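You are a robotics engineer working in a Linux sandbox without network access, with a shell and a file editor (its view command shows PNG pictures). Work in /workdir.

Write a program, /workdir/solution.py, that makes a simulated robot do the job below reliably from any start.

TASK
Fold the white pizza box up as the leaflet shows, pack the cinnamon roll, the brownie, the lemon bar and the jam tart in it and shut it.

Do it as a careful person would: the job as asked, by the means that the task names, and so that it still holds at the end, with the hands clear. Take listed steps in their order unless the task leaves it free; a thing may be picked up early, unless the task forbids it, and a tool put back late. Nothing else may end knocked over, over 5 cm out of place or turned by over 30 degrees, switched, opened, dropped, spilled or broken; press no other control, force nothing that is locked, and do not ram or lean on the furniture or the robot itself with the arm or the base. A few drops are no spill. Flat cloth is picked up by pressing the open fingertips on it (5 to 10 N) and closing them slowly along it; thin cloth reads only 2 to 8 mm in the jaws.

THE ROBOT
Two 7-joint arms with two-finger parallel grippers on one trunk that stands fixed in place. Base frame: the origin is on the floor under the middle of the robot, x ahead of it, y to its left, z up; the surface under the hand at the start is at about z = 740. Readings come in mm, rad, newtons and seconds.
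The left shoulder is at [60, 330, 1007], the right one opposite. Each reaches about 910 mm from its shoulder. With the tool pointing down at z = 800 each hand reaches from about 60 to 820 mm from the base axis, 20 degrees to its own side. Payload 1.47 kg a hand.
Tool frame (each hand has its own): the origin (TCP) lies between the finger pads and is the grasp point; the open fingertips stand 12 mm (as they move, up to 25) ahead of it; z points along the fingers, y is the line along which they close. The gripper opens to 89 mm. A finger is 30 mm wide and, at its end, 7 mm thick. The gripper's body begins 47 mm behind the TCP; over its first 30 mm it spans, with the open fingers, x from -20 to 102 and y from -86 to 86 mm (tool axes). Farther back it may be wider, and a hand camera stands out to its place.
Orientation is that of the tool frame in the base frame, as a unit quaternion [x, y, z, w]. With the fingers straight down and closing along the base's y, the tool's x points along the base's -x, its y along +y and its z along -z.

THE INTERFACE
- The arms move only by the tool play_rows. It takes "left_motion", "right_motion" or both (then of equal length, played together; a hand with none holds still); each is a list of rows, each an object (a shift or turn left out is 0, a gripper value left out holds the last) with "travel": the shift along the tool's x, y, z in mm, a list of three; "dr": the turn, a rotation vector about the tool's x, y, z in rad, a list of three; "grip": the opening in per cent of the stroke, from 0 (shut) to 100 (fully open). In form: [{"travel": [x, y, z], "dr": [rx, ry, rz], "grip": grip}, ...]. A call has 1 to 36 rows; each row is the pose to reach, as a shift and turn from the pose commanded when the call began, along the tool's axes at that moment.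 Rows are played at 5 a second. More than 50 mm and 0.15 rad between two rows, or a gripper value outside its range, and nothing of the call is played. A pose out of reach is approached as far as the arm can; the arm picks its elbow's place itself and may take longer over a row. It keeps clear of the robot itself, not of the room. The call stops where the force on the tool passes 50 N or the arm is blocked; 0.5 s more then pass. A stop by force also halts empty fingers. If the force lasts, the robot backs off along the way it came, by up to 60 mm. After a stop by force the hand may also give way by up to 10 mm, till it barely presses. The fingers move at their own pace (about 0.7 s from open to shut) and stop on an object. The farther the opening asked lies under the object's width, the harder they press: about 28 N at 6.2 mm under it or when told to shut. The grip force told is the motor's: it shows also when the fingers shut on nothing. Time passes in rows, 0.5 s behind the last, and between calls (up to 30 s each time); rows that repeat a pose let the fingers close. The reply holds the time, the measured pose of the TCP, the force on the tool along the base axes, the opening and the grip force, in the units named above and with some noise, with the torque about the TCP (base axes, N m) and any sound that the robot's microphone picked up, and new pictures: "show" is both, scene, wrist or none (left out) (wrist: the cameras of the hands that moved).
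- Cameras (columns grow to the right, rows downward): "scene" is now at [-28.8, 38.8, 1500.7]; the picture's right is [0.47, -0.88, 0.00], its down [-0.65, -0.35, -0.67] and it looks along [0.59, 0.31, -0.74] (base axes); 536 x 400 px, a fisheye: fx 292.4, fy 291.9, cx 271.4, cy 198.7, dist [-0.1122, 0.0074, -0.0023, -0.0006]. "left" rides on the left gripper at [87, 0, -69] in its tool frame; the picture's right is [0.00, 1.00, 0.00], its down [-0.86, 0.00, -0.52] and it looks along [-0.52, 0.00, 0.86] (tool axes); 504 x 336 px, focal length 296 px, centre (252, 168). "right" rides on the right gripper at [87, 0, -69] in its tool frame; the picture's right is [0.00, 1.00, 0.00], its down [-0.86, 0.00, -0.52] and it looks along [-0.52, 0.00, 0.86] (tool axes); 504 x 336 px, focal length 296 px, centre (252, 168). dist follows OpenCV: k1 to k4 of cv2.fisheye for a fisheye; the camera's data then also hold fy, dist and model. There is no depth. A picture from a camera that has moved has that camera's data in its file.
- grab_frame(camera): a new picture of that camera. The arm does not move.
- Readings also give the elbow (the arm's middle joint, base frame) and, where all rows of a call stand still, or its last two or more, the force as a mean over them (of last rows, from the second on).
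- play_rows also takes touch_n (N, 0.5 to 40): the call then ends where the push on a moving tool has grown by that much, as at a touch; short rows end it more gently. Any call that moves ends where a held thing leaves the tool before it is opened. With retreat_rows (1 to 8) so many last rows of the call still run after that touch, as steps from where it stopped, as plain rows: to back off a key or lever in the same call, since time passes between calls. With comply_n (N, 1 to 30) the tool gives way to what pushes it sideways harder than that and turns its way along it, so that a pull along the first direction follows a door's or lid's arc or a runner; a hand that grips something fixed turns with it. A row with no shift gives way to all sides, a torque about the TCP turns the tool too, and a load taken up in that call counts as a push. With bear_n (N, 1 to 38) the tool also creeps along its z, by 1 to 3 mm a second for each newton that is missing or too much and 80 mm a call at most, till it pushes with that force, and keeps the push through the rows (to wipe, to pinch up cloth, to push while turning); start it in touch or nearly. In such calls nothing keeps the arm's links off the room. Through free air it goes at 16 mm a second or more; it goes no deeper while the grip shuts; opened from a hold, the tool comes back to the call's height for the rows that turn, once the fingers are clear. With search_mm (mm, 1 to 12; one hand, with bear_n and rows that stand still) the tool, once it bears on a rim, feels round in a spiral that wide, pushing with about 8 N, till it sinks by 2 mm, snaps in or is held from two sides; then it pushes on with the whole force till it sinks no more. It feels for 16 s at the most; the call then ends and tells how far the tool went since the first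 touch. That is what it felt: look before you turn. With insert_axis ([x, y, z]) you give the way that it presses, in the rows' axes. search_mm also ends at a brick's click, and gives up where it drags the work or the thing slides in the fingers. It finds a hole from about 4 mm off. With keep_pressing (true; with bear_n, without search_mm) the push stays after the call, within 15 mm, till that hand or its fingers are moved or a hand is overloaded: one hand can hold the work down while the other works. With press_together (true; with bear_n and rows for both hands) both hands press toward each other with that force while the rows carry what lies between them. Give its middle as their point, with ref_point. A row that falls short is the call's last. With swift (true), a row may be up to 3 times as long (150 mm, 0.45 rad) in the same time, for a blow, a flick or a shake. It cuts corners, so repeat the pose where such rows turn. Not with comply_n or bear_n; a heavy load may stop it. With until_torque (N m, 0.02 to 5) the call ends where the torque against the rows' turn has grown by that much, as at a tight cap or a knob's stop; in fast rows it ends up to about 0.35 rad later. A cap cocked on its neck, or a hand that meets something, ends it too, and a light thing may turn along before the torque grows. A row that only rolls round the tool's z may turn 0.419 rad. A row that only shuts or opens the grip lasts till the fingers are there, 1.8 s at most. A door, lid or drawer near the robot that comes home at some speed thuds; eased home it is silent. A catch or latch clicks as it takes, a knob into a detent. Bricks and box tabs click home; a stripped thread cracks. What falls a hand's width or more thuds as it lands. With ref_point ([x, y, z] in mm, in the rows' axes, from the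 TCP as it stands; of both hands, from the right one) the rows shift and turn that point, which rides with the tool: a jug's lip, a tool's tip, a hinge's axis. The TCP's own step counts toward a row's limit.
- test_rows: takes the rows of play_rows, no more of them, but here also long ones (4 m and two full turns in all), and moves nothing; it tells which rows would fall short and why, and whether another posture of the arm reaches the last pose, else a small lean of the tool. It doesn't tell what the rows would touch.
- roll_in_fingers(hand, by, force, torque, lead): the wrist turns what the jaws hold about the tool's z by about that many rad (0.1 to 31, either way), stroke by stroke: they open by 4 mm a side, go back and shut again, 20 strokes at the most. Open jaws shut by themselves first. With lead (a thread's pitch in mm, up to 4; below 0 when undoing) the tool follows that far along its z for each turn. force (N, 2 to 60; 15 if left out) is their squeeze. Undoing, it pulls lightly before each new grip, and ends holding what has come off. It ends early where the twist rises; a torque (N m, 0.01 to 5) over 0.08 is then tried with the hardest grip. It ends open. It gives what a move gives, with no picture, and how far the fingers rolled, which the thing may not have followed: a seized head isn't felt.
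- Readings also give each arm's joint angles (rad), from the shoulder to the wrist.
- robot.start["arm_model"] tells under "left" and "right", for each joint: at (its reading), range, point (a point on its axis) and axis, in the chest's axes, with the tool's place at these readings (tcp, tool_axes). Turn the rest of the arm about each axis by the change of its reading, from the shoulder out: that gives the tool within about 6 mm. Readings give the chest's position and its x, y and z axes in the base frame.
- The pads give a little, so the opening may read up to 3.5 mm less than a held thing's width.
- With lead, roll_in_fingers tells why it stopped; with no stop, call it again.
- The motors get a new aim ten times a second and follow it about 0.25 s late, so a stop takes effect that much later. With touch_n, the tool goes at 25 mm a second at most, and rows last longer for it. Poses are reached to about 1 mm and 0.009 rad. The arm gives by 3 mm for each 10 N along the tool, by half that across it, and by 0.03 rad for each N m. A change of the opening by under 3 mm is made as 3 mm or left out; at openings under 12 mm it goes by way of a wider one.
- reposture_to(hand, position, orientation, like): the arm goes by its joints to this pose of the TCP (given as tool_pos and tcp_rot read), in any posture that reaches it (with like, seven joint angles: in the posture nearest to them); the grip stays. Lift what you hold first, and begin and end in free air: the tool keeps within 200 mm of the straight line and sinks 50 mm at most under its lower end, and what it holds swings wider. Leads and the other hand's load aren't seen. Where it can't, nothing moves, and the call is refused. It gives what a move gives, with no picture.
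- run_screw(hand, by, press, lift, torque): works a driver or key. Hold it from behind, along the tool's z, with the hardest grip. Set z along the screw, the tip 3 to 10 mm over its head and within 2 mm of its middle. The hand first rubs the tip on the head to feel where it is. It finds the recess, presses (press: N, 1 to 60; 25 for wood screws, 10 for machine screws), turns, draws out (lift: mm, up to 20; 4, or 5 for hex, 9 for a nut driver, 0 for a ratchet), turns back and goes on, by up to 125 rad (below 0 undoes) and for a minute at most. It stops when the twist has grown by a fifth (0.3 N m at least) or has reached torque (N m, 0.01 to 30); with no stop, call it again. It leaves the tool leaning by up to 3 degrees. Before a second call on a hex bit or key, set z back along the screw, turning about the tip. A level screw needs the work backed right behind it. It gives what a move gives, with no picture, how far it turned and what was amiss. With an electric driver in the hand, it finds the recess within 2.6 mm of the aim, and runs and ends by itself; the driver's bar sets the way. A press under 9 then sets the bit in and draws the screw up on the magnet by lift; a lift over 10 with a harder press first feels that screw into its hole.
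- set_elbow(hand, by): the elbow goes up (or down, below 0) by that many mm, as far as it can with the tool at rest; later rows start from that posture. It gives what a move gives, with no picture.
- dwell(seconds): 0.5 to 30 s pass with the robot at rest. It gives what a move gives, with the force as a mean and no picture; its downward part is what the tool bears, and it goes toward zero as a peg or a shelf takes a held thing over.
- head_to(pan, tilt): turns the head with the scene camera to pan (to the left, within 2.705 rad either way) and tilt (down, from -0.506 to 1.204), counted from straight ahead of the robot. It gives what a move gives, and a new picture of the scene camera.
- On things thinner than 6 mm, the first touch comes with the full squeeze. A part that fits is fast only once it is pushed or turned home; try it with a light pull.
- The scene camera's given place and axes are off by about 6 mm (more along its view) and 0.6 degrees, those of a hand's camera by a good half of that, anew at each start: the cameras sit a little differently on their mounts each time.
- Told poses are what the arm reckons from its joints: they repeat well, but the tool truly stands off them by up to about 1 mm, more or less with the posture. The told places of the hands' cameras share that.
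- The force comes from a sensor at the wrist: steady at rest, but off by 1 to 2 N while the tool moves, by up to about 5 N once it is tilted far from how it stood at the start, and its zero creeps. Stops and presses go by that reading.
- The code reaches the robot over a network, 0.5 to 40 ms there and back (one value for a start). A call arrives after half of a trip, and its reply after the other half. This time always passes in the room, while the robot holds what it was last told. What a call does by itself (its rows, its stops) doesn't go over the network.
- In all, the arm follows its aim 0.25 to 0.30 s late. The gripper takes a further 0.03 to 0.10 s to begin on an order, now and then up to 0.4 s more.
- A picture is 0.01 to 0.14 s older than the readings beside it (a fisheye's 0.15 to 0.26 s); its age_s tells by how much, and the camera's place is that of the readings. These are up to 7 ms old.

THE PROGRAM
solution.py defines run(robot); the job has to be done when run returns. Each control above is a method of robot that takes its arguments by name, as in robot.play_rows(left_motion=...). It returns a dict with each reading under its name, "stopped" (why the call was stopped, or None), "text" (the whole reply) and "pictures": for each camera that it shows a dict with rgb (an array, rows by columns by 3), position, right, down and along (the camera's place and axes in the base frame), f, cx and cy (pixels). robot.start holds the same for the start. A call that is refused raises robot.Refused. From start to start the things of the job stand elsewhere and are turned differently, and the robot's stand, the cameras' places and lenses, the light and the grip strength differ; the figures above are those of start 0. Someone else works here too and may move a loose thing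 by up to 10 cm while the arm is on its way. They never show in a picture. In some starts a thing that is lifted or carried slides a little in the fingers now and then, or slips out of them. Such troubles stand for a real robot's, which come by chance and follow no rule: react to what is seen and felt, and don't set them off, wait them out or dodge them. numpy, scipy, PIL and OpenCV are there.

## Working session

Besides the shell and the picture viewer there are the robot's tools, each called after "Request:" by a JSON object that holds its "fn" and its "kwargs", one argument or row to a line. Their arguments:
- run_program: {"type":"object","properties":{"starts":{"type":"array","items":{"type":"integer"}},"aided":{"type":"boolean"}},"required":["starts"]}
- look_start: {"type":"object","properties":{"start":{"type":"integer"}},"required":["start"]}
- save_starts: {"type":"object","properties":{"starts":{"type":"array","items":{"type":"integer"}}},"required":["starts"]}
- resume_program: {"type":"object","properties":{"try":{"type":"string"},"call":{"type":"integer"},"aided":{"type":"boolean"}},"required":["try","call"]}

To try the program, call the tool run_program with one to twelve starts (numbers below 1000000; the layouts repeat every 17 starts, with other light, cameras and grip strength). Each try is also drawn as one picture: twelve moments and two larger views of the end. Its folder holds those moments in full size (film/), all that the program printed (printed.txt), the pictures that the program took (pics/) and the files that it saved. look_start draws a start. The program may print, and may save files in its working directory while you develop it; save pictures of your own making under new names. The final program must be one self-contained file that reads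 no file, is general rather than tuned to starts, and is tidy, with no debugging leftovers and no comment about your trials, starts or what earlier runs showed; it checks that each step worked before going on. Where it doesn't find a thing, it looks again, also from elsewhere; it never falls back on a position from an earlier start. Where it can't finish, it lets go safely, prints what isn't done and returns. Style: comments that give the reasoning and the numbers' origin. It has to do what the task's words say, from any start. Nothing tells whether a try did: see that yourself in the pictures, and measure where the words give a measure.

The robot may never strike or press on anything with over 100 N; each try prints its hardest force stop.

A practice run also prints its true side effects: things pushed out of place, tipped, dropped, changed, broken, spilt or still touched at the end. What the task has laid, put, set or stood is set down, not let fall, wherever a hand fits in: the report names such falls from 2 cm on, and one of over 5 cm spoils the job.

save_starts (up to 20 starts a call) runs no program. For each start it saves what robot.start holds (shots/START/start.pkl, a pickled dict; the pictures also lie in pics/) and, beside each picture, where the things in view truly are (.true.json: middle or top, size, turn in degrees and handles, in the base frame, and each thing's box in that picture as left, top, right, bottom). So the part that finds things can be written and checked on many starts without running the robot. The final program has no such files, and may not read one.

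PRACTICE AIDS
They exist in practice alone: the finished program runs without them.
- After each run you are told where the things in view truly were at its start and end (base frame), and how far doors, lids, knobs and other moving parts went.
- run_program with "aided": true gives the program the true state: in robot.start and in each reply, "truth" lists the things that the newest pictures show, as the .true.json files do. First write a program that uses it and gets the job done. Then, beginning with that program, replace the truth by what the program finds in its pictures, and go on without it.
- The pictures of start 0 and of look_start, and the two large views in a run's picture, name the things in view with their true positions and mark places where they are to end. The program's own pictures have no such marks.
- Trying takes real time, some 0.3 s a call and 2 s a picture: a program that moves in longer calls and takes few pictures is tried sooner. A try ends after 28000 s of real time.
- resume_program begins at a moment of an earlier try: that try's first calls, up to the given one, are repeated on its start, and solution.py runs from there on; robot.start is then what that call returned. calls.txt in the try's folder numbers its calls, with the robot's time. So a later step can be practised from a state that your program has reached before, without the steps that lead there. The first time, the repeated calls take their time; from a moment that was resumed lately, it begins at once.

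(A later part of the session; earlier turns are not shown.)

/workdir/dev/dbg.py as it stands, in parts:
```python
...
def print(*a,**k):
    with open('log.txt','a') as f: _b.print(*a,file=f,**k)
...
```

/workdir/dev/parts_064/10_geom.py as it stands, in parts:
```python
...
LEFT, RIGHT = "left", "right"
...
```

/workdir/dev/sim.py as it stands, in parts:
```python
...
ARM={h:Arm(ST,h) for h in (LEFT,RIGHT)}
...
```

```bash
cd /workdir && cat parts/30_see.py; cat dev/dbg.py; cat dev/sim.py; cat dev/sum.sh
```

```text
# ---------------------------------------------------------------- pictures

class View:
    """A picture, with the place it was taken from and the parts of it that the robot itself hides."""

    def __init__(self, picture, balls, mount=np.zeros(6)):
        self.lens = picture
        self.remount(mount)
        rgb = cv2.GaussianBlur(picture["rgb"].astype(np.float32), (0, 0), 0.8) + 4
        # the brightest things in view are card, leaflet or arm, all white: they give the colour cast
        bright = rgb[..., 2] >= np.percentile(rgb[..., 2], 97)
        self.rgb = rgb / np.median(rgb[bright], axis=0)
        # about 0 on the brown table, 0.4 on lit card and 0.2 on card in shade
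        self.pale = self.rgb[..., 2] - 0.6 * self.rgb[..., 0]
        # 1 on card, lit or in shade, and -1 on the table, whose blue stays under 0.8 of its red even where it glares
        self.white = np.clip(np.minimum((self.rgb[..., 2] / self.rgb[..., 0] - 0.85) / 0.08, self.rgb[..., 2] / 0.15 - 1), -1, 1)
        self.clear = np.ones(self.pale.shape, np.uint8)
        ahead = (balls[:, :3] - self.eye) @ self.axes[:, 2]
        for ball, depth in zip(balls, ahead):
            if depth > ball[3] + 5:
                ring = ball[:3] + ball[3] * np.vstack([self.axes.T, -self.axes.T, np.array(CUBE) @ self.axes.T / 3 ** .5])
                cv2.fillConvexPoly(self.clear, cv2.convexHull(self.project(ring).astype(np.int32)), 0)
        self.clear = cv2.erode(self.clear, np.ones((5, 5), np.uint8))

    def remount(self, mount):
        """Correct the told place by a shift (mm) and a turn (degrees) in the camera's own axes."""
        axes = np.array([self.lens[k] for k in ("right", "down", "along")], float).T
        self.eye = self.lens["position"] + axes @ mount[:3]
        self.axes = axes @ Rotation.from_rotvec(np.radians(mount[3:])).as_matrix()

    def project(self, points):
        x, y, z = np.moveaxis((points - self.eye) @ self.axes, -1, 0)
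        lens = self.lens
        if "dist" in lens:
            r = np.hypot(x, y) + 1e-9
            a = np.arctan2(r, z)
            scale = a * np.polyval([*lens["dist"][::-1], 1], a * a) / r
        else:
            scale = 1 / np.maximum(z, 5)
        return np.stack([lens["cx"] - 0.5 + lens["f"] * x * scale,
                         lens["cy"] - 0.5 + lens.get("fy", lens["f"]) * y * scale], -1)


def sample(image, pixels):
    """The image's values at these pixels; 0 beyond its border."""
    flat = np.asarray(pixels, np.float32).reshape(-1, pixels.shape[-2], 2)
    return cv2.remap(image, flat, None, cv2.INTER_LINEAR).reshape(pixels.shape[:-1] + image.shape[2:])


def grid(x0, x1, y0, y1, z, step):
    """Points of a level plane; rows run along x, columns along y."""
    x, y = np.meshgrid(np.arange(x0, x1, step), np.arange(y0, y1, step), indexing="ij")
    return np.stack([x, y, np.full(x.shape, z)], -1).astype(float)


# ---------------------------------------------------------------- the box

def mirrored(half):
    return half + [(-u, v) for u, v in half[::-1]]


def blank():
    """The blank as measured in pictures: for each panel its parent, a point and the axis of its crease,
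    and its outline. u runs across the blank and v from the front wall to the lid, both from the floor's middle."""
    across = lambda parent, v, half: (parent, (0, v), (np.sign(v), 0), mirrored(half))
    panels = {
        "floor": (None, (0, 0), (1, 0), mirrored([(81.4, -86.6), (81.4, 86.6)])),
        "front wall": across("floor", -86.6, [(82.5, -86.6), (82.5, -133.6)]),
        "wall top": across("front wall", -133.6, [(80, -133.6), (80, -140.5)]),
        "inner wall": across("wall top", -140.5, [(79.2, -140.5), (76.3, -184.7), (63, -184.7), (60, -187.8), (29, -187.8), (26, -184.7)]),
        "back wall": across("floor", 86.6, [(82, 86.6), (82, 133.3)]),
        "lid": across("back wall", 133.3, [(77.8, 133.3), (77.8, 298)]),
        "flap": across("lid", 297, [(72.2, 297), (61, 336.2)])}
    for s, side in ((-1, "near "), (1, "far ")):
        flip = lambda points: [(s * u, v) for u, v in points]
        panels[side + "side"] = ("floor", (s * 81.4, 0), (0, -s), flip([(81.4, -83.3), (129, -83.3), (129, 83.3), (81.4, 83.3)]))
        panels[side + "front ear"] = (side + "side", (0, -83.3), (-1, 0),
                                      flip([(84, -83.3), (127, -83.3), (127, -122.6), (117.2, -142.7), (84, -142.7)]))
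        panels[side + "back ear"] = (side + "side", (0, 83.3), (1, 0),
                                     flip([(84, 83.3), (127, 83.3), (127, 118.2), (116.8, 138), (84, 138)]))
        panels[side + "wing"] = ("lid", (s * 76.5, 0), (0, -s),
                                 flip([(76.5, 139.5), (85, 141), (95.2, 148), (104, 159), (116.2, 182.6), (116.2, 275.7), (76.5, 291)]))
    return panels


class Box:
    """Where the box lies and how far each crease is folded, in degrees."""

    PANELS = blank()

    def __init__(self):
        self.frame = None
        self.angle = dict.fromkeys(self.PANELS, 0.0)
        self.locked = set()  # creases that can no longer move
        rim, along, owner = [], [], []
        for k, (_, _, _, outline) in enumerate(self.PANELS.values()):
            corners = np.array([(u, v, CARD / 2) for u, v in outline])
            for a, b in zip(corners, np.roll(corners, -1, 0)):
                length = np.linalg.norm(b - a)
                for t in np.linspace(0, 1, int(length / 5) + 1, endpoint=False):
                    rim.append(a + (b - a) * t)
                    along.append((b - a) / length * (t > 0))  # corners have no direction
                    owner.append(k)
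        self.rim, self.along, self.owner = np.array(rim), np.array(along), np.array(owner)

    def edges(self, frame, angle, eye):
        """The panels' rims in the room, on the face that is turned to the eye, and their directions."""
        placed = {None: (frame.axes, frame.origin)}
        for name, (parent, point, axis, _) in self.PANELS.items():
            rot, shift = placed[parent]
            step, point = turn((*axis, 0), angle[name]), vec(*point, CARD / 2)
            placed[name] = rot @ step, rot @ (point - step @ point) + shift
        rots, shifts = (np.array([placed[name][k] for name in self.PANELS])[self.owner] for k in (0, 1))
        points, normals = np.einsum("nij,nj->ni", rots, self.rim) + shifts, rots[:, :, 2]
        facing = np.sign(((eye - points) * normals).sum(1, keepdims=True))
        return points + normals * facing * CARD / 2, np.einsum("nij,nj->ni", rots, self.along)

    def fill(self, pixels, shape):
        mask = np.zeros(shape, np.uint8)
        for k in range(len(self.PANELS)):
            cv2.fillPoly(mask, [np.round(pixels[self.owner == k] * 8).astype(np.int32)], 1, shift=3)
        return mask

    def silhouette(self, view, angle):
        pixels = view.project(self.edges(self.frame, angle, view.eye)[0])
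        return cv2.morphologyEx(self.fill(pixels, view.pale.shape), cv2.MORPH_CLOSE, np.ones((7, 7), np.uint8))

    def search(self, view):
        """Find the box anywhere on the table, by its silhouette at every turn."""
        step = 6.0
        plane = grid(-100, 1100, -700, 1000, TABLE, step)
        pixels = view.project(plane)
        seen = sample(np.clip(view.pale / 0.14 - 1, -1, 1) * view.clear, pixels)
        near = self.frame.origin if self.frame else vec(430, 190, TABLE)
        best = -np.inf
        for yaw in range(-180, 180, 5):
            points = self.edges(Frame(*near, yaw), self.angle, view.eye)[0]
            shadow = view.eye + (points - view.eye) * (view.eye[2] - TABLE) / (view.eye[2] - points[:, 2:])
            mask = self.fill(((shadow - near) / step + 65)[:, 1::-1], (131, 131))
            # pale inside, and a band of bare table all round
            template = (2.0 * mask - cv2.dilate(mask, np.ones((9, 9), np.uint8))).astype(np.float32)
            template[cv2.erode(mask, np.ones((9, 9), np.uint8)) > 0] = 0.3
            score = cv2.matchTemplate(seen, template, cv2.TM_CCORR)
            if score.max() > best:
                i, j = np.unravel_index(score.argmax(), score.shape)
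                best, self.frame = score.max(), Frame(*plane[i + 65, j + 65], yaw)

    def measure(self, view, reach):
        """Look for the step from card to table within `reach` pixels of each rim point on the silhouette.
        Gives the points' numbers, the outward normals, the pixels found, and which of them are sound."""
        points, along = self.edges(self.frame, self.angle, view.eye)
        pixels = view.project(points)
        normals = (view.project(points + along) - pixels)[:, ::-1] * (1, -1)
        normals /= np.linalg.norm(normals, axis=1, keepdims=True) + 1e-9
        across = lambda image, t: sample(image, pixels[:, None] + normals[:, None] * np.reshape(t, (-1, 1)))
        inside = across(self.silhouette(view, self.angle), [-3, 3]).astype(int)
        normals *= (inside[:, 0] - inside[:, 1])[:, None]
        used = np.flatnonzero(normals.any(1) & across(view.clear, [-4, 0, 4]).all(1))
        steps = np.arange(-reach - 3, reach + 4)
        pale = across(view.pale, steps)[used]
        drop = pale[:, :-2] - pale[:, 2:]
        valid = (pale[:, :-6] > 0.11) & (pale[:, 6:] < 0.6 * pale[:, :-6]) & (across(view.clear, steps[6:])[used] > 0)
        strength = drop[:, 2:-2] * valid * (1 - 0.3 * np.abs(steps[3:-3]) / reach)
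        k, n = strength.argmax(1), np.arange(len(used))
        a, b, c = drop[n, k + 1], drop[n, k + 2], drop[n, k + 3]
        offset = k - reach + np.clip(0.5 * (a - c) / np.minimum(a - 2 * b + c, -1e-6), -1, 1)
        return used, normals[used], pixels[used] + normals[used] * offset[:, None], strength[n, k] > 0.04

    def fit(self, views, mounts=None, reaches=(20, 8, 3, 3), doubt=30, rigid=False):
        """Fit place, turn and folded creases to the outline in these pictures, and with `mounts`
        (a correction for each picture, shared within a camera) the cameras too. Gives the share of the outline found."""
        start, folded = self.frame, [name for name, a in self.angle.items() if a and not rigid and name not in self.locked]
        cameras = list({id(m): m for m in mounts or []}.values())
        x0 = np.concatenate([[*start.origin[:2], start.yaw], [self.angle[name] for name in folded], *cameras])
        # what is believed beforehand holds what the pictures leave open; the mounts' spread is the stated one
        spread = np.array([doubt, doubt, doubt / 3] + [5] * len(folded) + [3, 3, 6, 0.35, 0.35, 0.35] * len(cameras))

        def apply(x):
            self.frame = Frame(x[0], x[1], TABLE, x[2])
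            self.angle.update(zip(folded, x[3:]))
            for mount, values in zip(cameras, x[3 + len(folded):].reshape(-1, 6)):
                mount[:] = values
            for view, mount in zip(views, mounts or []):
                view.remount(mount)

        def misses(x):
            apply(x)
            return np.concatenate([((view.project(self.edges(self.frame, self.angle, view.eye)[0][used]) - found) * normals).sum(1)[sound]
                                   for view, (used, normals, found, sound) in zip(views, seen)])

        x = x0
        for reach in reaches:
            seen = [self.measure(view, reach) for view in views]
            scale = max(reach / 4, 0.7)
            robust = lambda r: r * (1 + (r / scale) ** 2) ** -0.35
            x = least_squares(lambda x: np.r_[robust(misses(x)), (x - x0) / spread], x, x_scale=spread, max_nfev=12).x
            apply(x)
        return (np.abs(misses(x)) < 1.5).sum() / max(sum(len(used) for used, *_ in seen), 30)

    def gauge(self, view, name):
        """How far a crease is folded: the angle that agrees best with the picture. Over the table a panel
        shows in the silhouette; over other card only its cut edge does, as a thin dark line."""
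        evidence = np.minimum(view.white, view.pale / 0.08 - 1) * view.clear
        lines = cv2.morphologyEx(view.rgb[..., 2], cv2.MORPH_BLACKHAT, np.ones((9, 9))) * view.clear
        own = self.owner == list(self.PANELS).index(name)

        def score(a):
            angle = {**self.angle, name: a}
            rim = self.edges(self.frame, angle, view.eye)[0]
            # among angles that look alike, the expected one stands
            return ((evidence * self.silhouette(view, angle)).sum() - abs(a - self.angle[name])
                    + 50 * sample(lines, view.project(rim))[own & (rim[:, 2] > TABLE + 25)].sum())

        self.angle[name] = max(np.arange(-20, 121, 3.0), key=score)

    def footprint(self):
        return self.edges(Frame(0, 0, 0, 0), self.angle, UP)[0][::3, :2]

    def flat_spots(self):
        """The middles of the panels that lie on the table with room above them, and the floor's front half."""
        flat = lambda name: name is None or not self.angle[name] and flat(self.PANELS[name][0])
        return np.array([(*(np.min(outline, 0) + np.max(outline, 0)) / 2, 0) for name, (*_, outline) in self.PANELS.items()
                         if flat(name) and name not in ("front wall", "wall top", "back wall")] + [(-25, -42, 0)])

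# ======== development only ========
import builtins as _b, time as _t
np.set_printoptions(precision=1, suppress=True, linewidth=170)
def print(*a,**k):
    with open('log.txt','a') as f: _b.print(*a,file=f,**k)
TRUTH={}; FRESH=[]; NCALL=[0]; MINGAP=[999]
def balls(arm,q,w=0):
    p,R,P,A=arm.forward(np.array(q)); out=[]
    def cap(a,b,r):
        n=int(np.linalg.norm(b-a)/20)+2
        for t in np.linspace(0,1,n): out.append(np.r_[a+(b-a)*t,r])
    A=A/np.linalg.norm(A,axis=1)[:,None]
    f=P[4]+A[4]*((P[3]-P[4])@A[4]); d=(P[4]-f)/np.linalg.norm(P[4]-f)
    cap(P[1],P[2],65); cap(P[3]-A[3]*55,P[3]+A[3]*55,60); cap(P[3],f+d*80,60); cap(f+d*80,P[4],50)
    cap(P[5]-A[5]*35,P[5]+A[5]*35,48); z=R[:,2]
    cap(P[6]-z*105,P[6],45)
    T=lambda *a:p+R@np.array(a,float)
    for y in (-22,0,22): cap(T(0,y,-135),T(0,y,-75),35)
    cap(T(-40,0,-110),T(-40,0,-90),22); cap(T(35,0,-120),T(87,0,-82),10); cap(T(87,0,-82),T(87,0,-82),22)
    tl=finger_reach(w)
    for sy in (-1,1):
        cap(T(0,sy*(w/2+4),tl-12),T(0,sy*(w/2+8),tl-45),15); cap(T(0,sy*(w/2+8),tl-45),T(0,sy*(w*.4+40),tl-70),14)
    return np.array(out)
def gap(a,b):
    d=np.linalg.norm(a[:,None,:3]-b[None,:,:3],axis=2)-a[:,None,3]-b[None,:,3]
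    i,j=np.unravel_index(d.argmin(),d.shape); return d[i,j],a[i,:3],b[j,:3]
def take(r):
    t=r.get('truth')
    if t:
        t=t['things'] if isinstance(t,dict) else t
        FRESH[:]=t
        for x in t: TRUTH[x['name'].replace('white pizza box ','')]=x
_call=Hands.call
CALLER=[None]; GAP=[0]; VERB=[False]; BOX=[None]; HH=[None]
def _dbgcall(self,name,**args):
    import sys
    try: r=_call(self,name,**args)
    except Trouble as e:
        print('   !! refused',name,args.get('hand'),str(e)[:200]); raise
    take(r); HH[0]=self
    if name not in ('grab_frame','test_rows'): NCALL[0]+=1
    f=CALLER[0]
    tag=f'{NCALL[0]} {f.f_code.co_name}:{f.f_lineno}'
    for l in r.get('text','').split('\n'):
        if any(x in l for x in ('short','sound','heard','click','thud','clear of','slid','left the')): print('   !!',tag,l[:130])
    if name!='grab_frame':
        rd=self.reading
        g=gap(*[balls(self.arm[h],rd[h+'_joint angles'],rd[h+'_grip_width']) for h in (LEFT,RIGHT)])
        s=''; GAP[0]=g[0]
        for h in (LEFT,RIGHT):
            if h+'_motion' in args or args.get('hand')==h or np.linalg.norm(self.force(h))>2:
                B=BOX[0] or Frame(0,0,0,0)
                s+=f" {h[0]} tip {B.local(self.tip(h))} F {B.axes.T@self.force(h)} w {self.opening(h)} g {rd[h+'_finger_force']:.0f}"+(f" q {np.array(rd[h+'_joint angles'])}" if name=='reposture_to' else '')
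        line=f"{tag} t={rd['time']:.0f} gap {g[0]:.0f}{s} {'STOP '+r['stopped'][:60] if r.get('stopped') else ''}"
        with open('calls.log','a') as fh: fh.write(line+'\n')
        if VERB[0] or g[0]<5 or (r.get('stopped') and 'as was asked' not in r['stopped']): print('    ',line)
    return r
Hands.call=_dbgcall
def angles(H,tag='',cam='scene'):
    if cam: H.call('grab_frame',camera=cam)
    ab=lambda n:''.join(w[0] for w in n.replace('white pizza box ','').split())
    bx=[(x['centre'],x['yaw'],x['tilt']) for x in FRESH if x['name']=='white pizza box']
    print(f"[{NCALL[0]} t={H.reading['time']:.0f}]",tag,' '.join(f"{ab(x['name'])}={x['now']:.0f}" for x in sorted(FRESH,key=lambda x:x['name']) if 'now' in x),*bx)
PIV={'front wall':(0,-86.6),'back wall':(0,86.6),'left side':(-81.4,0),'right side':(81.4,0)}
def true_frame():
    T={x['name'].replace('white pizza box ',''):x for x in FRESH}
    P=[(PIV[n],T[n]['pivot'][:2]) for n in PIV if n in T]
    if 'white pizza box' in T: P.append(((0,0),T['white pizza box']['centre'][:2]))
    if len(P)<2: return None
    a=np.array([complex(*p[0]) for p in P]); b=np.array([complex(*p[1]) for p in P])
    th=np.angle(((b-b.mean())*np.conj(a-a.mean())).sum()); c=b.mean()-a.mean()*np.exp(1j*th)
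    return Frame(c.real,c.imag,740,np.degrees(th))

_fit=Box.fit
def _dbgfit(self,views,*a,**k):
    import sys
    q=_fit(self,views,*a,**k); BOX[0]=self.frame; who=sys._getframe(1).f_code.co_name
    T=true_frame(); e='' if T is None else f" err {self.frame.origin[:2]-T.origin[:2]} {wrap(self.frame.yaw-T.yaw):.1f}"
    tn={x['name'].replace('white pizza box ','').replace('left','near').replace('right','far').replace('lid wing','wing').replace('lid flap','flap'):x['now'] for x in FRESH if 'now' in x}
    ab=lambda n:''.join(w[0] for w in n.split())
    an=' '.join(f"{ab(n)}={a:.0f}"+(f"/{tn[n]:.0f}" if n in tn else '') for n,a in self.angle.items() if a)
    line=f"[{NCALL[0]} t={HH[0].reading['time']:.0f}] {who} q={q:.2f} {self.frame.origin[:2]} {self.frame.yaw:.1f}{e} {an}"
    with open('calls.log','a') as fh: fh.write(line+'\n')
    LASTFIT[0]=line
    if who in('calibrate',) or VERB[0] or who=='hold' and q<0.65: print(line)
    return q
Box.fit=_dbgfit; LASTFIT=['']
def _after(cls,name):
    f=getattr(cls,name)
    def g(self,*a,**k):
        try: return f(self,*a,**k)
        finally: print(LASTFIT[0])
    setattr(cls,name,g)
_after(Bench,'locate'); _after(Bench,'survey')

import pickle, zlib, base64
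def snap(J,what):
    T=J.table; H=J.hands
    d=dict(frame=(*J.box.frame.origin,J.box.frame.yaw),angle=J.box.angle,locked=J.box.locked,mount=J.mount,past={p.name:p.frame and (*p.frame.origin,p.frame.yaw) for p in getattr(J,'pastries',[])},asked=H.asked,clicks=H.clicks,
           place=J.place and (*J.place.origin,J.place.yaw),edge=T.edge,free=np.minimum(T.free,255).astype(np.uint8),head=np.minimum(T.headroom,255).astype(np.uint8))
    t=H.reading['time']
    open(f"state_{t:.1f}.txt",'w').write(base64.b64encode(zlib.compress(pickle.dumps(d))).decode())
    print(f'--- {what} t={t:.1f}')
def restore(robot,cls):
    take(robot.start); J=cls(robot); d=pickle.loads(zlib.decompress(base64.b64decode(STATE)))
    J.box.frame=BOX[0]=Frame(*d['frame']); J.box.angle=d['angle']; J.box.locked=d.get('locked',set()); J.mount=d['mount']; J.hands.asked=d['asked']; J.hands.clicks=d['clicks']
    J.place=d['place'] and Frame(*d['place']); T=J.table=Table.__new__(Table); T.plane=grid(0,1000,-700,1000,TABLE,5.); T.edge=d['edge']; T.free=d['free'].astype(float); T.headroom=d['head'].astype(float)
    return J,J.hands
_insist=Bench.insist
def _dbginsist(self,what,*a,**k):
    snap(self,what); return _insist(self,what,*a,**k)
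Bench.insist=_dbginsist
WATCH=['front wall','wall top','inner wall']; WATCHED=set(); WCAM=['scene']
_call2=Hands.call
def _watchcall(self,name,**a):
    import sys
    f=sys._getframe(1)
    while f.f_code.co_name in ('move_both','move','bear','wait','swing','grip','view'): f=f.f_back
    CALLER[0]=f
    r=_call2(self,name,**a)
    if name!='grab_frame' and f.f_code.co_name in WATCHED:
        take(self.robot.grab_frame(camera=WCAM[0])); T={x['name'].replace('white pizza box ',''):x for x in FRESH}
        ab=lambda n:''.join(w[0] for w in n.split()); B=BOX[0]; rd=self.reading
        hs=[h for h in (LEFT,RIGHT) if h+'_motion' in a]
        i=lambda v:' '.join(f'{x:.0f}' for x in v)
        print(f"  {f.f_code.co_name}:{f.f_lineno} t={rd['time']:.0f} gap {GAP[0]:.0f}",*[f"{h[0]} [{i(B.local(self.tip(h)))}] F[{i(B.axes.T@self.force(h))}] w{self.opening(h):.0f}" for h in hs],'|',' '.join(f"{ab(n)}={T[n]['now']:.0f}" for n in WATCH if n in T),'yaw %.1f'%true_frame().yaw if true_frame() else '',f"g{rd['left_finger_force']:.0f}")
    return r
Hands.call=_watchcall

_run=run
def tp(p):
    t=TRUTH[p.name]; return np.array(t['centre'])
_carry=Packing.carry
def _dbgcarry(self,p):
    snap(self,'carry '+p.name); return _carry(self,p)
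Packing.carry=_dbgcarry
_gs=Packing.grip_softly
def _dbggs(self,p):
    w=_gs(self,p); H=self.hands; print(f"  grip {p.name} ask {w:.1f} is {H.opening(RIGHT)} F {H.squeeze(RIGHT)} score {p.score:.2f} off",H.tip(RIGHT)[:2]-tp(p)[:2]); return w
Packing.grip_softly=_dbggs
_it=Packing.in_tray
def _dbgit(self):
    r=_it(self); print('  tray',[(p.name[:3],round(float(p.score),2),*self.box.frame.local(tp(p))[:2].round().tolist()) for p in r]); return r
Packing.in_tray=_dbgit
_init=Bench.__init__; JOB=[None]
def _dbginit(self,r): _init(self,r); JOB[0]=self
Bench.__init__=_dbginit
# offline geometry checks
import pickle,glob
for _f in ('10_geom','20_motion'): exec(open(f'/workdir/parts/{_f}.py').read())
_s=open('/workdir/dev/dbg.py').read(); exec(_s[_s.index('def balls'):_s.index('def take')])
np.set_printoptions(precision=1, suppress=True, linewidth=170)
ST=pickle.load(open('/workdir/shots/2/start.pkl','rb'))
ARM={h:Arm(ST,h) for h in (LEFT,RIGHT)}
def pairgap(pl,pr,sl=-.3,sr=-.3,v=True):
    ql=ARM[LEFT].posture(pl,sl); qr=ARM[RIGHT].posture(pr,sr)
    if ql is None or qr is None:
        if v: print('unreachable',ql,qr)
        return -99
    g=gap(balls(ARM[LEFT],ql,pl[2]),balls(ARM[RIGHT],qr,pr[2]))
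    if v: print('gap %.0f'%g[0],g[1].round(),'L',ql,'R',qr)
    return g[0]
def boxpts(lo,hi,s=4):
    g=np.stack(np.meshgrid(*[np.linspace(a,b,max(2,int(abs(b-a)/s)+1)) for a,b in zip(lo,hi)]),-1).reshape(-1,3)
    return g[(np.isclose(g,lo)|np.isclose(g,hi)).any(1)]
def grip_points(pose):
    p,R,w=pose; t=finger_reach(w); out={}
    for n,sy in (('f+',1),('f-',-1)):
        f=np.vstack([boxpts((-15,w/2,t-6),(15,w/2+6,t),3),boxpts((-15,w/2,t-40),(15,w/2+13,t-6),3)])
        out[n]=f*(1,sy,1)
        k=np.vstack([boxpts((-15,w/2+5,t-60),(15,w/2+30,t-42)),boxpts((-15,30,t-70),(15,50+w*.4,t-57))])
        out['k'+n[1]]=k*(1,sy,1)
    out['body']=np.vstack([boxpts((-30,-53,-140),(30,53,-47),6),boxpts((-55,-15,-125),(-30,15,-80),6)])
    out['cam']=np.vstack([boxpts((72,-22,-100),(105,22,-55),6),boxpts((30,-15,-125),(90,15,-100),6)])
    return {n:p+a@R.T for n,a in out.items()}
def panels(B,**a):
    """name -> (origin, axes, lo, hi) boxes; angles in degrees"""
    g=lambda n:a.get(n,0); out={}
    def hinge(par,pt,axis,ang):
        R0,t0=par; S=turn(axis,ang); pt=vec(*pt,1.3); return R0@S, R0@(pt-S@pt)+t0
    root=(B.axes,B.origin)
    def add(n,T,u,v): out[n]=(T[1],T[0],vec(min(u),min(v),0),vec(max(u),max(v),2.6))
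    add('base',root,(-81.4,81.4),(-86.6,86.6))
    for s,n in ((-1,'l'),(1,'r')):
        T=hinge(root,(s*81.4,0),(0,-s,0),g(n+'s')); add(n+'s',T,(s*81.4,s*129),(-83.3,83.3))
        add(n+'fe',hinge(T,(0,-83.3),(-1,0,0),g(n+'fe')),(s*84,s*127),(-83.3,-141.5))
        add(n+'be',hinge(T,(0,83.3),(1,0,0),g(n+'be')),(s*84,s*127),(83.3,137))
    T=hinge(root,(0,-86.6),(-1,0,0),g('fw')); add('fw',T,(-83,83),(-86.6,-133.6))
    T=hinge(T,(0,-133.6),(-1,0,0),g('wt')); add('wt',T,(-80,80),(-133.6,-140.5))
    T=hinge(T,(0,-140.5),(-1,0,0),g('iw')); add('iw',T,(-78,78),(-140.5,-186))
    T=hinge(root,(0,86.6),(1,0,0),g('bw')); add('bw',T,(-82,82),(86.6,133.3))
    T=hinge(T,(0,133.3),(1,0,0),g('l')); add('l',T,(-77,77),(133.3,297))
    add('lf',hinge(T,(0,297),(1,0,0),g('lf')),(-70,70),(297,336))
    for s,n in ((-1,'l'),(1,'r')): add(n+'lw',hinge(T,(s*76.5,0),(0,-s,0),g(n+'lw')),(s*76.5,s*116),(155,285))
    return out
def clearance(pose,P,lim=12,v=True,skip=('base',)):
    res=[]
    for gn,pts in grip_points(pose).items():
        z=pts[:,2].min()-740
        if z<lim and gn[0]!='f': res.append((z,gn,'table'))
        for n,(o,R,lo,hi) in P.items():
            if n in skip: continue
            q=(pts-o)@R; d=np.linalg.norm(np.maximum(np.maximum(lo-q,q-hi),0),axis=1).min()
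            if d<lim: res.append((d,gn,n))
    res.sort()
    if v: print('   ',' '.join(f'{g}/{n}={d:.0f}' for d,g,n in res))
    return res
#!/bin/bash
# sum.sh RUN_PREFIX : the things worth reading in each try's log
for d in /workdir/runs/$1_start*; do echo "== $(basename $d)"; grep -v "^---\|locate q=0.[789]\|locate q=0.6[5-9]\|locate q=1\|survey q=0.[7-9]\|survey q=1\|calibrate q=0.[89]\|calibrate q=1\|hold q=0.[3-9]\|left the tool\|heard: click\|  tray \|  grip " $d/log.txt | sed -E 's/ +/ /g; s/\[ /[/g; s/ \]/]/g; s/ g [0-9]+//g' | cut -c1-${2:-170}; grep "^---" $d/log.txt | sed 's/ t=.*//' | uniq -c | awk '$1>1'; grep -h "Error\|Traceback" $d/printed.txt; awk -v RS='\n' '/^---/{t=$NF; sub("t=","",t); if(p) printf "%d ", t-p; else printf "%d ",t; p=t} END{print ""}' $d/log.txt; done
```

```bash
cd /workdir && cat runs/069_start3/log.txt | cut -c1-200 | head -90; grep reposture -c runs/069_start3/calls.txt; grep " q \[" runs/069_start3/calls.log | cut -c1-220; python3 -c "
exec(open('dev/sim.py').read()); print(np.round(ARM[LEFT].limits,2))"
```

```text
[8 t=485] hold q=0.86 [429.3 182.2] -0.4 err [ 0.1 -0.6] 0.2 fw=90/89 wt=90/89 iw=90/90 bw=36/35 l=-1 ns=90/89 nfe=90/90 nbe=79/84 fs=90/90 ffe=90/90 fbe=76/85
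  wing:1452 t=501 gap 140 l [-64 209 117] F[0 -3 -3] w3 | bw=36 l=-2 llw=115 rlw=0 lf=0 yaw -0.3 g25
  wing:1453 t=504 gap 140 | bw=36 l=-2 llw=115 rlw=0 lf=0 yaw -0.3 g25
  wing:1454 t=506 gap 148 l [-84 208 119] F[0 -1 -1] w3 | bw=36 l=-2 llw=75 rlw=0 lf=0 yaw -0.8 g25
  wing:1455 t=507 gap 145 l [-84 208 118] F[0 -0 -0] w22 | bw=36 l=-2 llw=64 rlw=0 lf=0 yaw -0.8 g0
  wing:1456 t=509 gap 187 l [-84 249 148] F[1 -0 -0] w22 | bw=36 l=-2 llw=64 rlw=0 lf=0 yaw -0.8 g0
  wing:1461 t=514 gap 170 l [-89 229 89] F[1 0 -0] w47 | bw=36 l=-2 llw=64 rlw=0 lf=0 yaw -0.6 g0
  wing:1462 t=515 gap 156 l [-76 218 104] F[-1 -0 -0] w48 | bw=39 l=-1 llw=68 rlw=0 lf=0 yaw -0.6 g0
  wing:1464 t=517 gap 156 l [-73 217 105] F[-2 -0 -1] w42 | bw=39 l=-1 llw=86 rlw=0 lf=0 yaw -0.6 g0
  wing:1464 t=518 gap 152 l [-70 217 106] F[-3 0 0] w33 | bw=39 l=-1 llw=108 rlw=0 lf=0 yaw -0.6 g1
  wing:1464 t=519 gap 149 l [-69 217 106] F[-4 1 1] w26 | bw=38 l=-1 llw=123 rlw=0 lf=0 yaw -0.6 g1
  wing:1464 t=520 gap 148 l [-65 218 104] F[-4 0 0] w16 | bw=38 l=-1 llw=149 rlw=0 lf=0 yaw -0.8 g3
  wing:1465 t=528 gap 148 | bw=38 l=-1 llw=149 rlw=0 lf=0 yaw -0.8 g3
  wing:1466 t=530 gap 168 l [-85 226 94] F[1 -0 0] w45 | bw=38 l=-1 llw=88 rlw=0 lf=0 yaw -0.8 g0
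  wing:1467 t=533 gap 229 l [-86 345 185] F[0 0 -0] w45 | bw=38 l=-1 llw=88 rlw=0 lf=0 yaw -0.8 g0
[33 t=543] locate q=0.79 [429.8 181. ] -0.7 err [ 0.2 -2. ] 0.2 fw=90/89 wt=90/89 iw=90/90 bw=38/38 l=-1/-1 ns=90/89 nfe=90 nbe=78/85 nw=87/88 fs=90/90 ffe=90 fbe=76/85
--- near wing t=543.3
[41 t=557] hold q=0.85 [431.2 184.8] -0.6 err [-0.1 -0.1] 0.1 fw=90 wt=90/89 iw=90/90 bw=39/38 l=-2/-1 ns=90/89 nfe=90/90 nbe=78/85 nw=88/88 fs=90/90 ffe=90 fbe=75/85
  wing:1452 t=571 gap 139 l [66 203 124] F[5 0 -1] w3 | bw=41 l=-3 llw=88 rlw=116 lf=0 yaw -0.3 g25
  wing:1453 t=575 gap 139 | bw=41 l=-3 llw=88 rlw=116 lf=0 yaw -0.4 g25
  wing:1454 t=577 gap 145 l [83 203 125] F[-1 3 2] w3 | bw=40 l=-2 llw=88 rlw=75 lf=0 yaw -0.4 g24
  wing:1455 t=578 gap 139 l [83 202 124] F[0 -0 -0] w22 | bw=40 l=-2 llw=88 rlw=65 lf=0 yaw -0.4 g0
  wing:1456 t=579 gap 183 l [83 242 155] F[0 -0 -0] w22 | bw=40 l=-2 llw=88 rlw=65 lf=0 yaw -0.3 g0
  wing:1461 t=585 gap 112 l [89 225 96] F[1 0 0] w47 | bw=40 l=-2 llw=88 rlw=65 lf=0 yaw -0.3 g0
  wing:1462 t=586 gap 106 l [76 213 110] F[2 -0 -0] w47 | bw=41 l=-1 llw=88 rlw=70 lf=0 yaw -0.3 g1
  wing:1464 t=587 gap 105 l [74 210 113] F[2 -1 -1] w42 | bw=42 l=-1 llw=88 rlw=88 lf=0 yaw -0.3 g0
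  wing:1464 t=588 gap 104 l [71 211 113] F[4 -0 -0] w35 | bw=42 l=-1 llw=88 rlw=108 lf=0 yaw -0.3 g1
  wing:1464 t=589 gap 100 l [68 211 114] F[6 -0 -0] w26 | bw=41 l=-1 llw=88 rlw=125 lf=0 yaw -0.3 g2
  wing:1464 t=590 gap 99 l [65 212 113] F[4 -0 -0] w16 | bw=41 l=-1 llw=88 rlw=151 lf=0 yaw -0.4 g3
  wing:1465 t=598 gap 98 | bw=41 l=-1 llw=88 rlw=151 lf=0 yaw -0.1 g2
  wing:1466 t=601 gap 112 l [86 221 101] F[1 -0 0] w45 | bw=40 l=-1 llw=88 rlw=89 lf=0 yaw -0.1 g0
   !! 60 wing:1467 left hand out of reach, approached as far as the arm can: row 6 (row 6: joint 7 at its end (1 is at the shoulder); short by 5.0 mm
  wing:1467 t=603 gap 150 l [86 315 181] F[0 -0 0] w45 | bw=40 l=-1 llw=88 rlw=89 lf=0 yaw -0.1 g0
[66 t=614] locate q=0.78 [431.1 182. ] -0.2 err [-0.1 -2.8] -0.2 fw=90/89 wt=90/89 iw=90/90 bw=37/40 l=-0/-1 ns=90/89 nfe=90 nbe=78/85 nw=85/88 fs=90/90 ffe=90/90 fbe=75/85 fw=89/89
--- far wing t=613.8
[74 t=628] hold q=0.85 [431.4 184.3] 0.1 err [ 0.1 -0.8] 0.1 fw=90 wt=90/93 iw=90/86 bw=37/39 l=1/-1 ns=90/90 nfe=90/90 nbe=78/85 nw=88/88 fs=90/90 ffe=90/90 fbe=74/85 fw=89/89
  flap:1472 t=644 gap 44 l [1 244 139] F[-2 -1 0] w3 | l=2 llw=88 rlw=89 lf=104 yaw -0.4 g25
  flap:1473 t=652 gap 44 | l=2 llw=88 rlw=89 lf=104 yaw -0.4 g25
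  flap:1474 t=654 gap 172 l [-1 249 141] F[2 -1 -1] w3 | l=0 llw=88 rlw=89 lf=66 yaw 0.0 g25
  flap:1475 t=655 gap 173 l [-1 250 141] F[-0 -0 0] w22 | l=0 llw=88 rlw=89 lf=60 yaw 0.0 g0
  flap:1476 t=657 gap 189 l [0 229 218] F[0 -0 -0] w22 | bw=38 l=0 rlw=89 lf=60 yaw 0.1 g0
[90 t=665] locate q=0.77 [431.2 181.9] 0.1 err [ 0.4 -2.9] 0.1 fw=90/89 wt=90/95 iw=90/84 bw=36/38 l=2/-0 f=60/60 ns=90/90 nfe=90 nbe=77/86 nw=86/88 fs=90/90 ffe=90 fbe=73/86 fw=89/89
--- flap t=665.4
59
1 hold:775 t=472 gap 497 l tip [ -1.  230.5 269.7] F [ 0.  -0.1 -0.2] w 88.6 g 0 q [ 0.1 -0.4 -0.3  2.2 -0.1  1.3  1.4] 
3 hold:775 t=476 gap 147 r tip [  0.9  54.7 109.4] F [ 0.1  0.  -0.4] w 25.9 g 0 q [ 1.4  0.7 -0.6  1.6  0.8  0.8  0.4] 
9 run:1483 t=489 gap 229 l tip [-109.6  338.5  176.7] F [0.5 0.  0. ] w 88.6 g 0 q [-0.9  0.1 -0.3  2.3  0.7  1.6 -1.3] r tip [ 0.1 53.3  3.1] F [-2.3 -1.9 23.5] w 0.0 g 23 q [ 1.3  0.8 -0.4  1.6  1.   0.6  0.2] 
30 park:621 t=538 gap 530 r tip [ -95.2 -583.7  257.6] F [-0.2 -0.  -0.2] w 0.0 g 22 q [ 0.1 -0.7 -0.3  2.5 -0.2  1.4 -0. ] 
31 look:614 t=541 gap 530 l tip [-19.6 120.5 273.3] F [0.1 0.1 0.1] w 44.6 g 0 q [ 0.5 -0.8 -0.3  2.6 -0.3  1.   0.4] 
34 hold:775 t=546 gap 497 l tip [  0.5 230.5 270. ] F [ 0.  -0.2 -0.2] w 88.9 g 0 q [ 0.1 -0.3 -0.3  2.2 -0.1  1.3  1.4] 
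36 hold:775 t=549 gap 147 r tip [  0.2  55.1 110.1] F [ 0.  -0.1 -0.3] w 0.0 g 23 q [ 1.4  0.7 -0.6  1.6  0.8  0.8  0.4] 
42 run:1483 t=560 gap 221 l tip [107.7 330.2 189.6] F [ 0.7  0.  -0.2] w 88.9 g 0 q [-0.8  1.2  0.7  0.5  0.1  2.3  2.7] r tip [-0.8 52.2  3. ] F [-2.6 -1.9 25.5] w 0.0 g 22 q [ 1.3  0.8 -0.4  1.6  1.   0.6  0.3] 
63 park:621 t=608 gap 530 r tip [ -95.4 -586.1  257.6] F [ 0.2  0.1 -0.3] w 0.0 g 22 q [ 0.1 -0.7 -0.3  2.5 -0.2  1.4 -0. ] 
64 look:614 t=612 gap 530 l tip [-19.6 120.5 273.4] F [ 0.1 -0.3 -0.1] w 44.6 g 0 q [ 0.5 -0.8 -0.3  2.6 -0.3  1.   0.3] 
67 hold:775 t=617 gap 497 l tip [  0.1 229.5 270.5] F [ 0.2 -0.2 -0.2] w 88.9 g 0 q [ 0.1 -0.3 -0.3  2.2 -0.1  1.3  1.4] 
69 hold:775 t=620 gap 206 r tip [ -0.1 -10.2 109.8] F [-0.   0.5 -0.3] w 0.0 g 22 q [ 1.4  0.5 -0.6  1.8  0.8  0.7  0.3] 
75 run:1483 t=632 gap 256 l tip [ -0.5 384.2 238.1] F [ 0.3 -0.2  0.1] w 88.9 g 0 q [-0.7  0.4 -0.3  1.5  0.6  1.9 -1. ] r tip [  0.9 -13.6  10.4] F [-1.7  1.1 25.1] w 0.0 g 22 q [ 1.3  0.7 -0.5  1.8  1.   0.6  0.2] 
87 park:621 t=661 gap 455 r tip [-103.  -584.4  258.2] F [ 0.5  0.1 -0.2] w 0.0 g 23 q [ 0.1 -0.7 -0.3  2.5 -0.2  1.4 -0. ] 
88 look:614 t=663 gap 530 l tip [-19.3 120.1 272. ] F [ 0.3 -0.2 -0.1] w 22.0 g 0 q [ 0.5 -0.8 -0.3  2.6 -0.3  1.   0.4] 
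[[-3.   3. ]
 [-2.   2.1]
 [-3.   3. ]
 [-0.1  3.2]
 [-3.   3. ]
 [-1.7  3.1]
 [-3.   3. ]]
```

```bash
cd /workdir && for d in runs/064_start* runs/060_start*; do echo -n "$d: "; grep -A1 -e "--- Folding the near wing" $d/log.txt | head -1 | tr '\n' ' '; grep "locate q" $d/log.txt | tail -3 | head -1 | cut -c1-70; done; ls runs/069_start3 runs/069_start3/pics | head -40
```

```text
runs/064_start0: --- Folding the near wing t=441.7 [302 t=607] locate q=0.79 [433.  153.2] -0.3 err [0.3 0.1] -0.9 fw=90 
runs/064_start1: --- Folding the near wing t=387.7 [283 t=552] locate q=0.80 [407.3 135.8] -0.1 err [ 0.9 -0.5] 0.2 fw=90
runs/064_start16: --- Folding the near wing t=442.9 [294 t=589] locate q=0.85 [476.  142.1] 0.4 err [-0.7 -0.3] -0.0 fw=90
runs/064_start19: --- Folding the near wing t=400.1 [254 t=506] locate q=0.88 [388.  183.5] 0.1 err [-1.4 -0.1] -0.2 fw=90
runs/064_start2: --- Folding the near wing t=402.5 [254 t=512] locate q=0.90 [389.1 185.7] -0.1 err [ 0.7 -0.6] 0.3 fw=90
runs/064_start3: --- Folding the near wing t=433.3 [266 t=540] locate q=0.91 [431.4 183.7] 0.1 err [ 0.1 -1.4] 0.0 fw=90 
runs/064_start5: --- Folding the near wing t=437.8 [282 t=572] locate q=0.83 [439.4 146.1] 0.9 err [ 0.7 -1. ] 0.3 fw=90 
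runs/064_start8: --- Folding the near wing t=441.1 [294 t=588] locate q=0.74 [429.7 147.7] 0.2 err [ 1.  -1.1] 0.3 fw=90 
runs/060_start1: --- Folding the near wing t=390.0 [308 t=595] locate q=0.82 [407.  140.7] 0.4 err [ 0.6 -0.7] 0.1 fw=90 
runs/060_start10: --- Folding the near wing t=433.3 [310 t=600] locate q=0.89 [429.5 143.3] 0.1 err [-0.7 -1.6] 0.1 fw=90 
runs/060_start11: --- Folding the near wing t=399.6 [275 t=542] locate q=0.88 [427.6 188.3] 2.1 err [-0.1 -1.5] 0.1 fw=90 
runs/060_start12: --- Folding the near wing t=390.8 [253 t=490] locate q=0.78 [438.9 183.9] -1.1 err [ 1.2 -0.2] -1.0 fw=9
runs/060_start13: --- Folding the near wing t=399.7 [254 t=500] locate q=0.87 [429.8 177.2] 2.3 err [-1.3 -1.1] -0.0 fw=90
runs/060_start14: --- Folding the near wing t=416.5 [282 t=547] locate q=0.90 [436. 146.] 0.1 err [ 0.2 -1.1] 0.2 fw=90 wt
runs/060_start15: --- Folding the near wing t=433.5 [346 t=670] locate q=0.88 [432.1 150.8] 0.6 err [-0.2  1.2] 0.3 fw=90 
runs/060_start4: --- Folding the near wing t=498.0 [297 t=608] locate q=0.89 [435.  184.8] 3.3 err [0.6 0.9] -0.2 fw=90 w
runs/060_start6: --- Folding the near wing t=397.7 [269 t=525] locate q=0.87 [482.2 144.3] 0.3 err [0.4 1. ] 0.1 fw=90 wt
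runs/060_start7: --- Folding the near wing t=465.1 [301 t=593] locate q=0.89 [479.7 145.8] 0.6 err [1.4 0.2] 0.3 fw=90 wt
runs/060_start8: --- Folding the near wing t=437.1 [319 t=613] locate q=0.76 [422.7 204.2] -1.6 err [ 1.1 -0.9] -0.4 fw=9
runs/060_start9: --- Folding the near wing t=413.7 [282 t=542] locate q=0.90 [435.6 147.8] -0.1 err [ 1.4 -0.3] -0.1 fw=9
runs/069_start3:
calls.log
calls.txt
film
film.png
log.txt
pics
printed.txt
solution.py
state_543.3.txt
state_613.8.txt
state_665.4.txt

runs/069_start3/pics:
311_left.json
311_left.png
320_left.json
320_left.png
328_scene.json
328_scene.png
330_scene.json
330_scene.png
332_scene.json
332_scene.png
334_scene.json
334_scene.png
336_scene.json
336_scene.png
338_scene.json
338_scene.png
340_scene.json
340_scene.png
342_scene.json
342_scene.png
344_scene.json
344_scene.png
346_scene.json
346_scene.png
348_scene.json
348_scene.png
```

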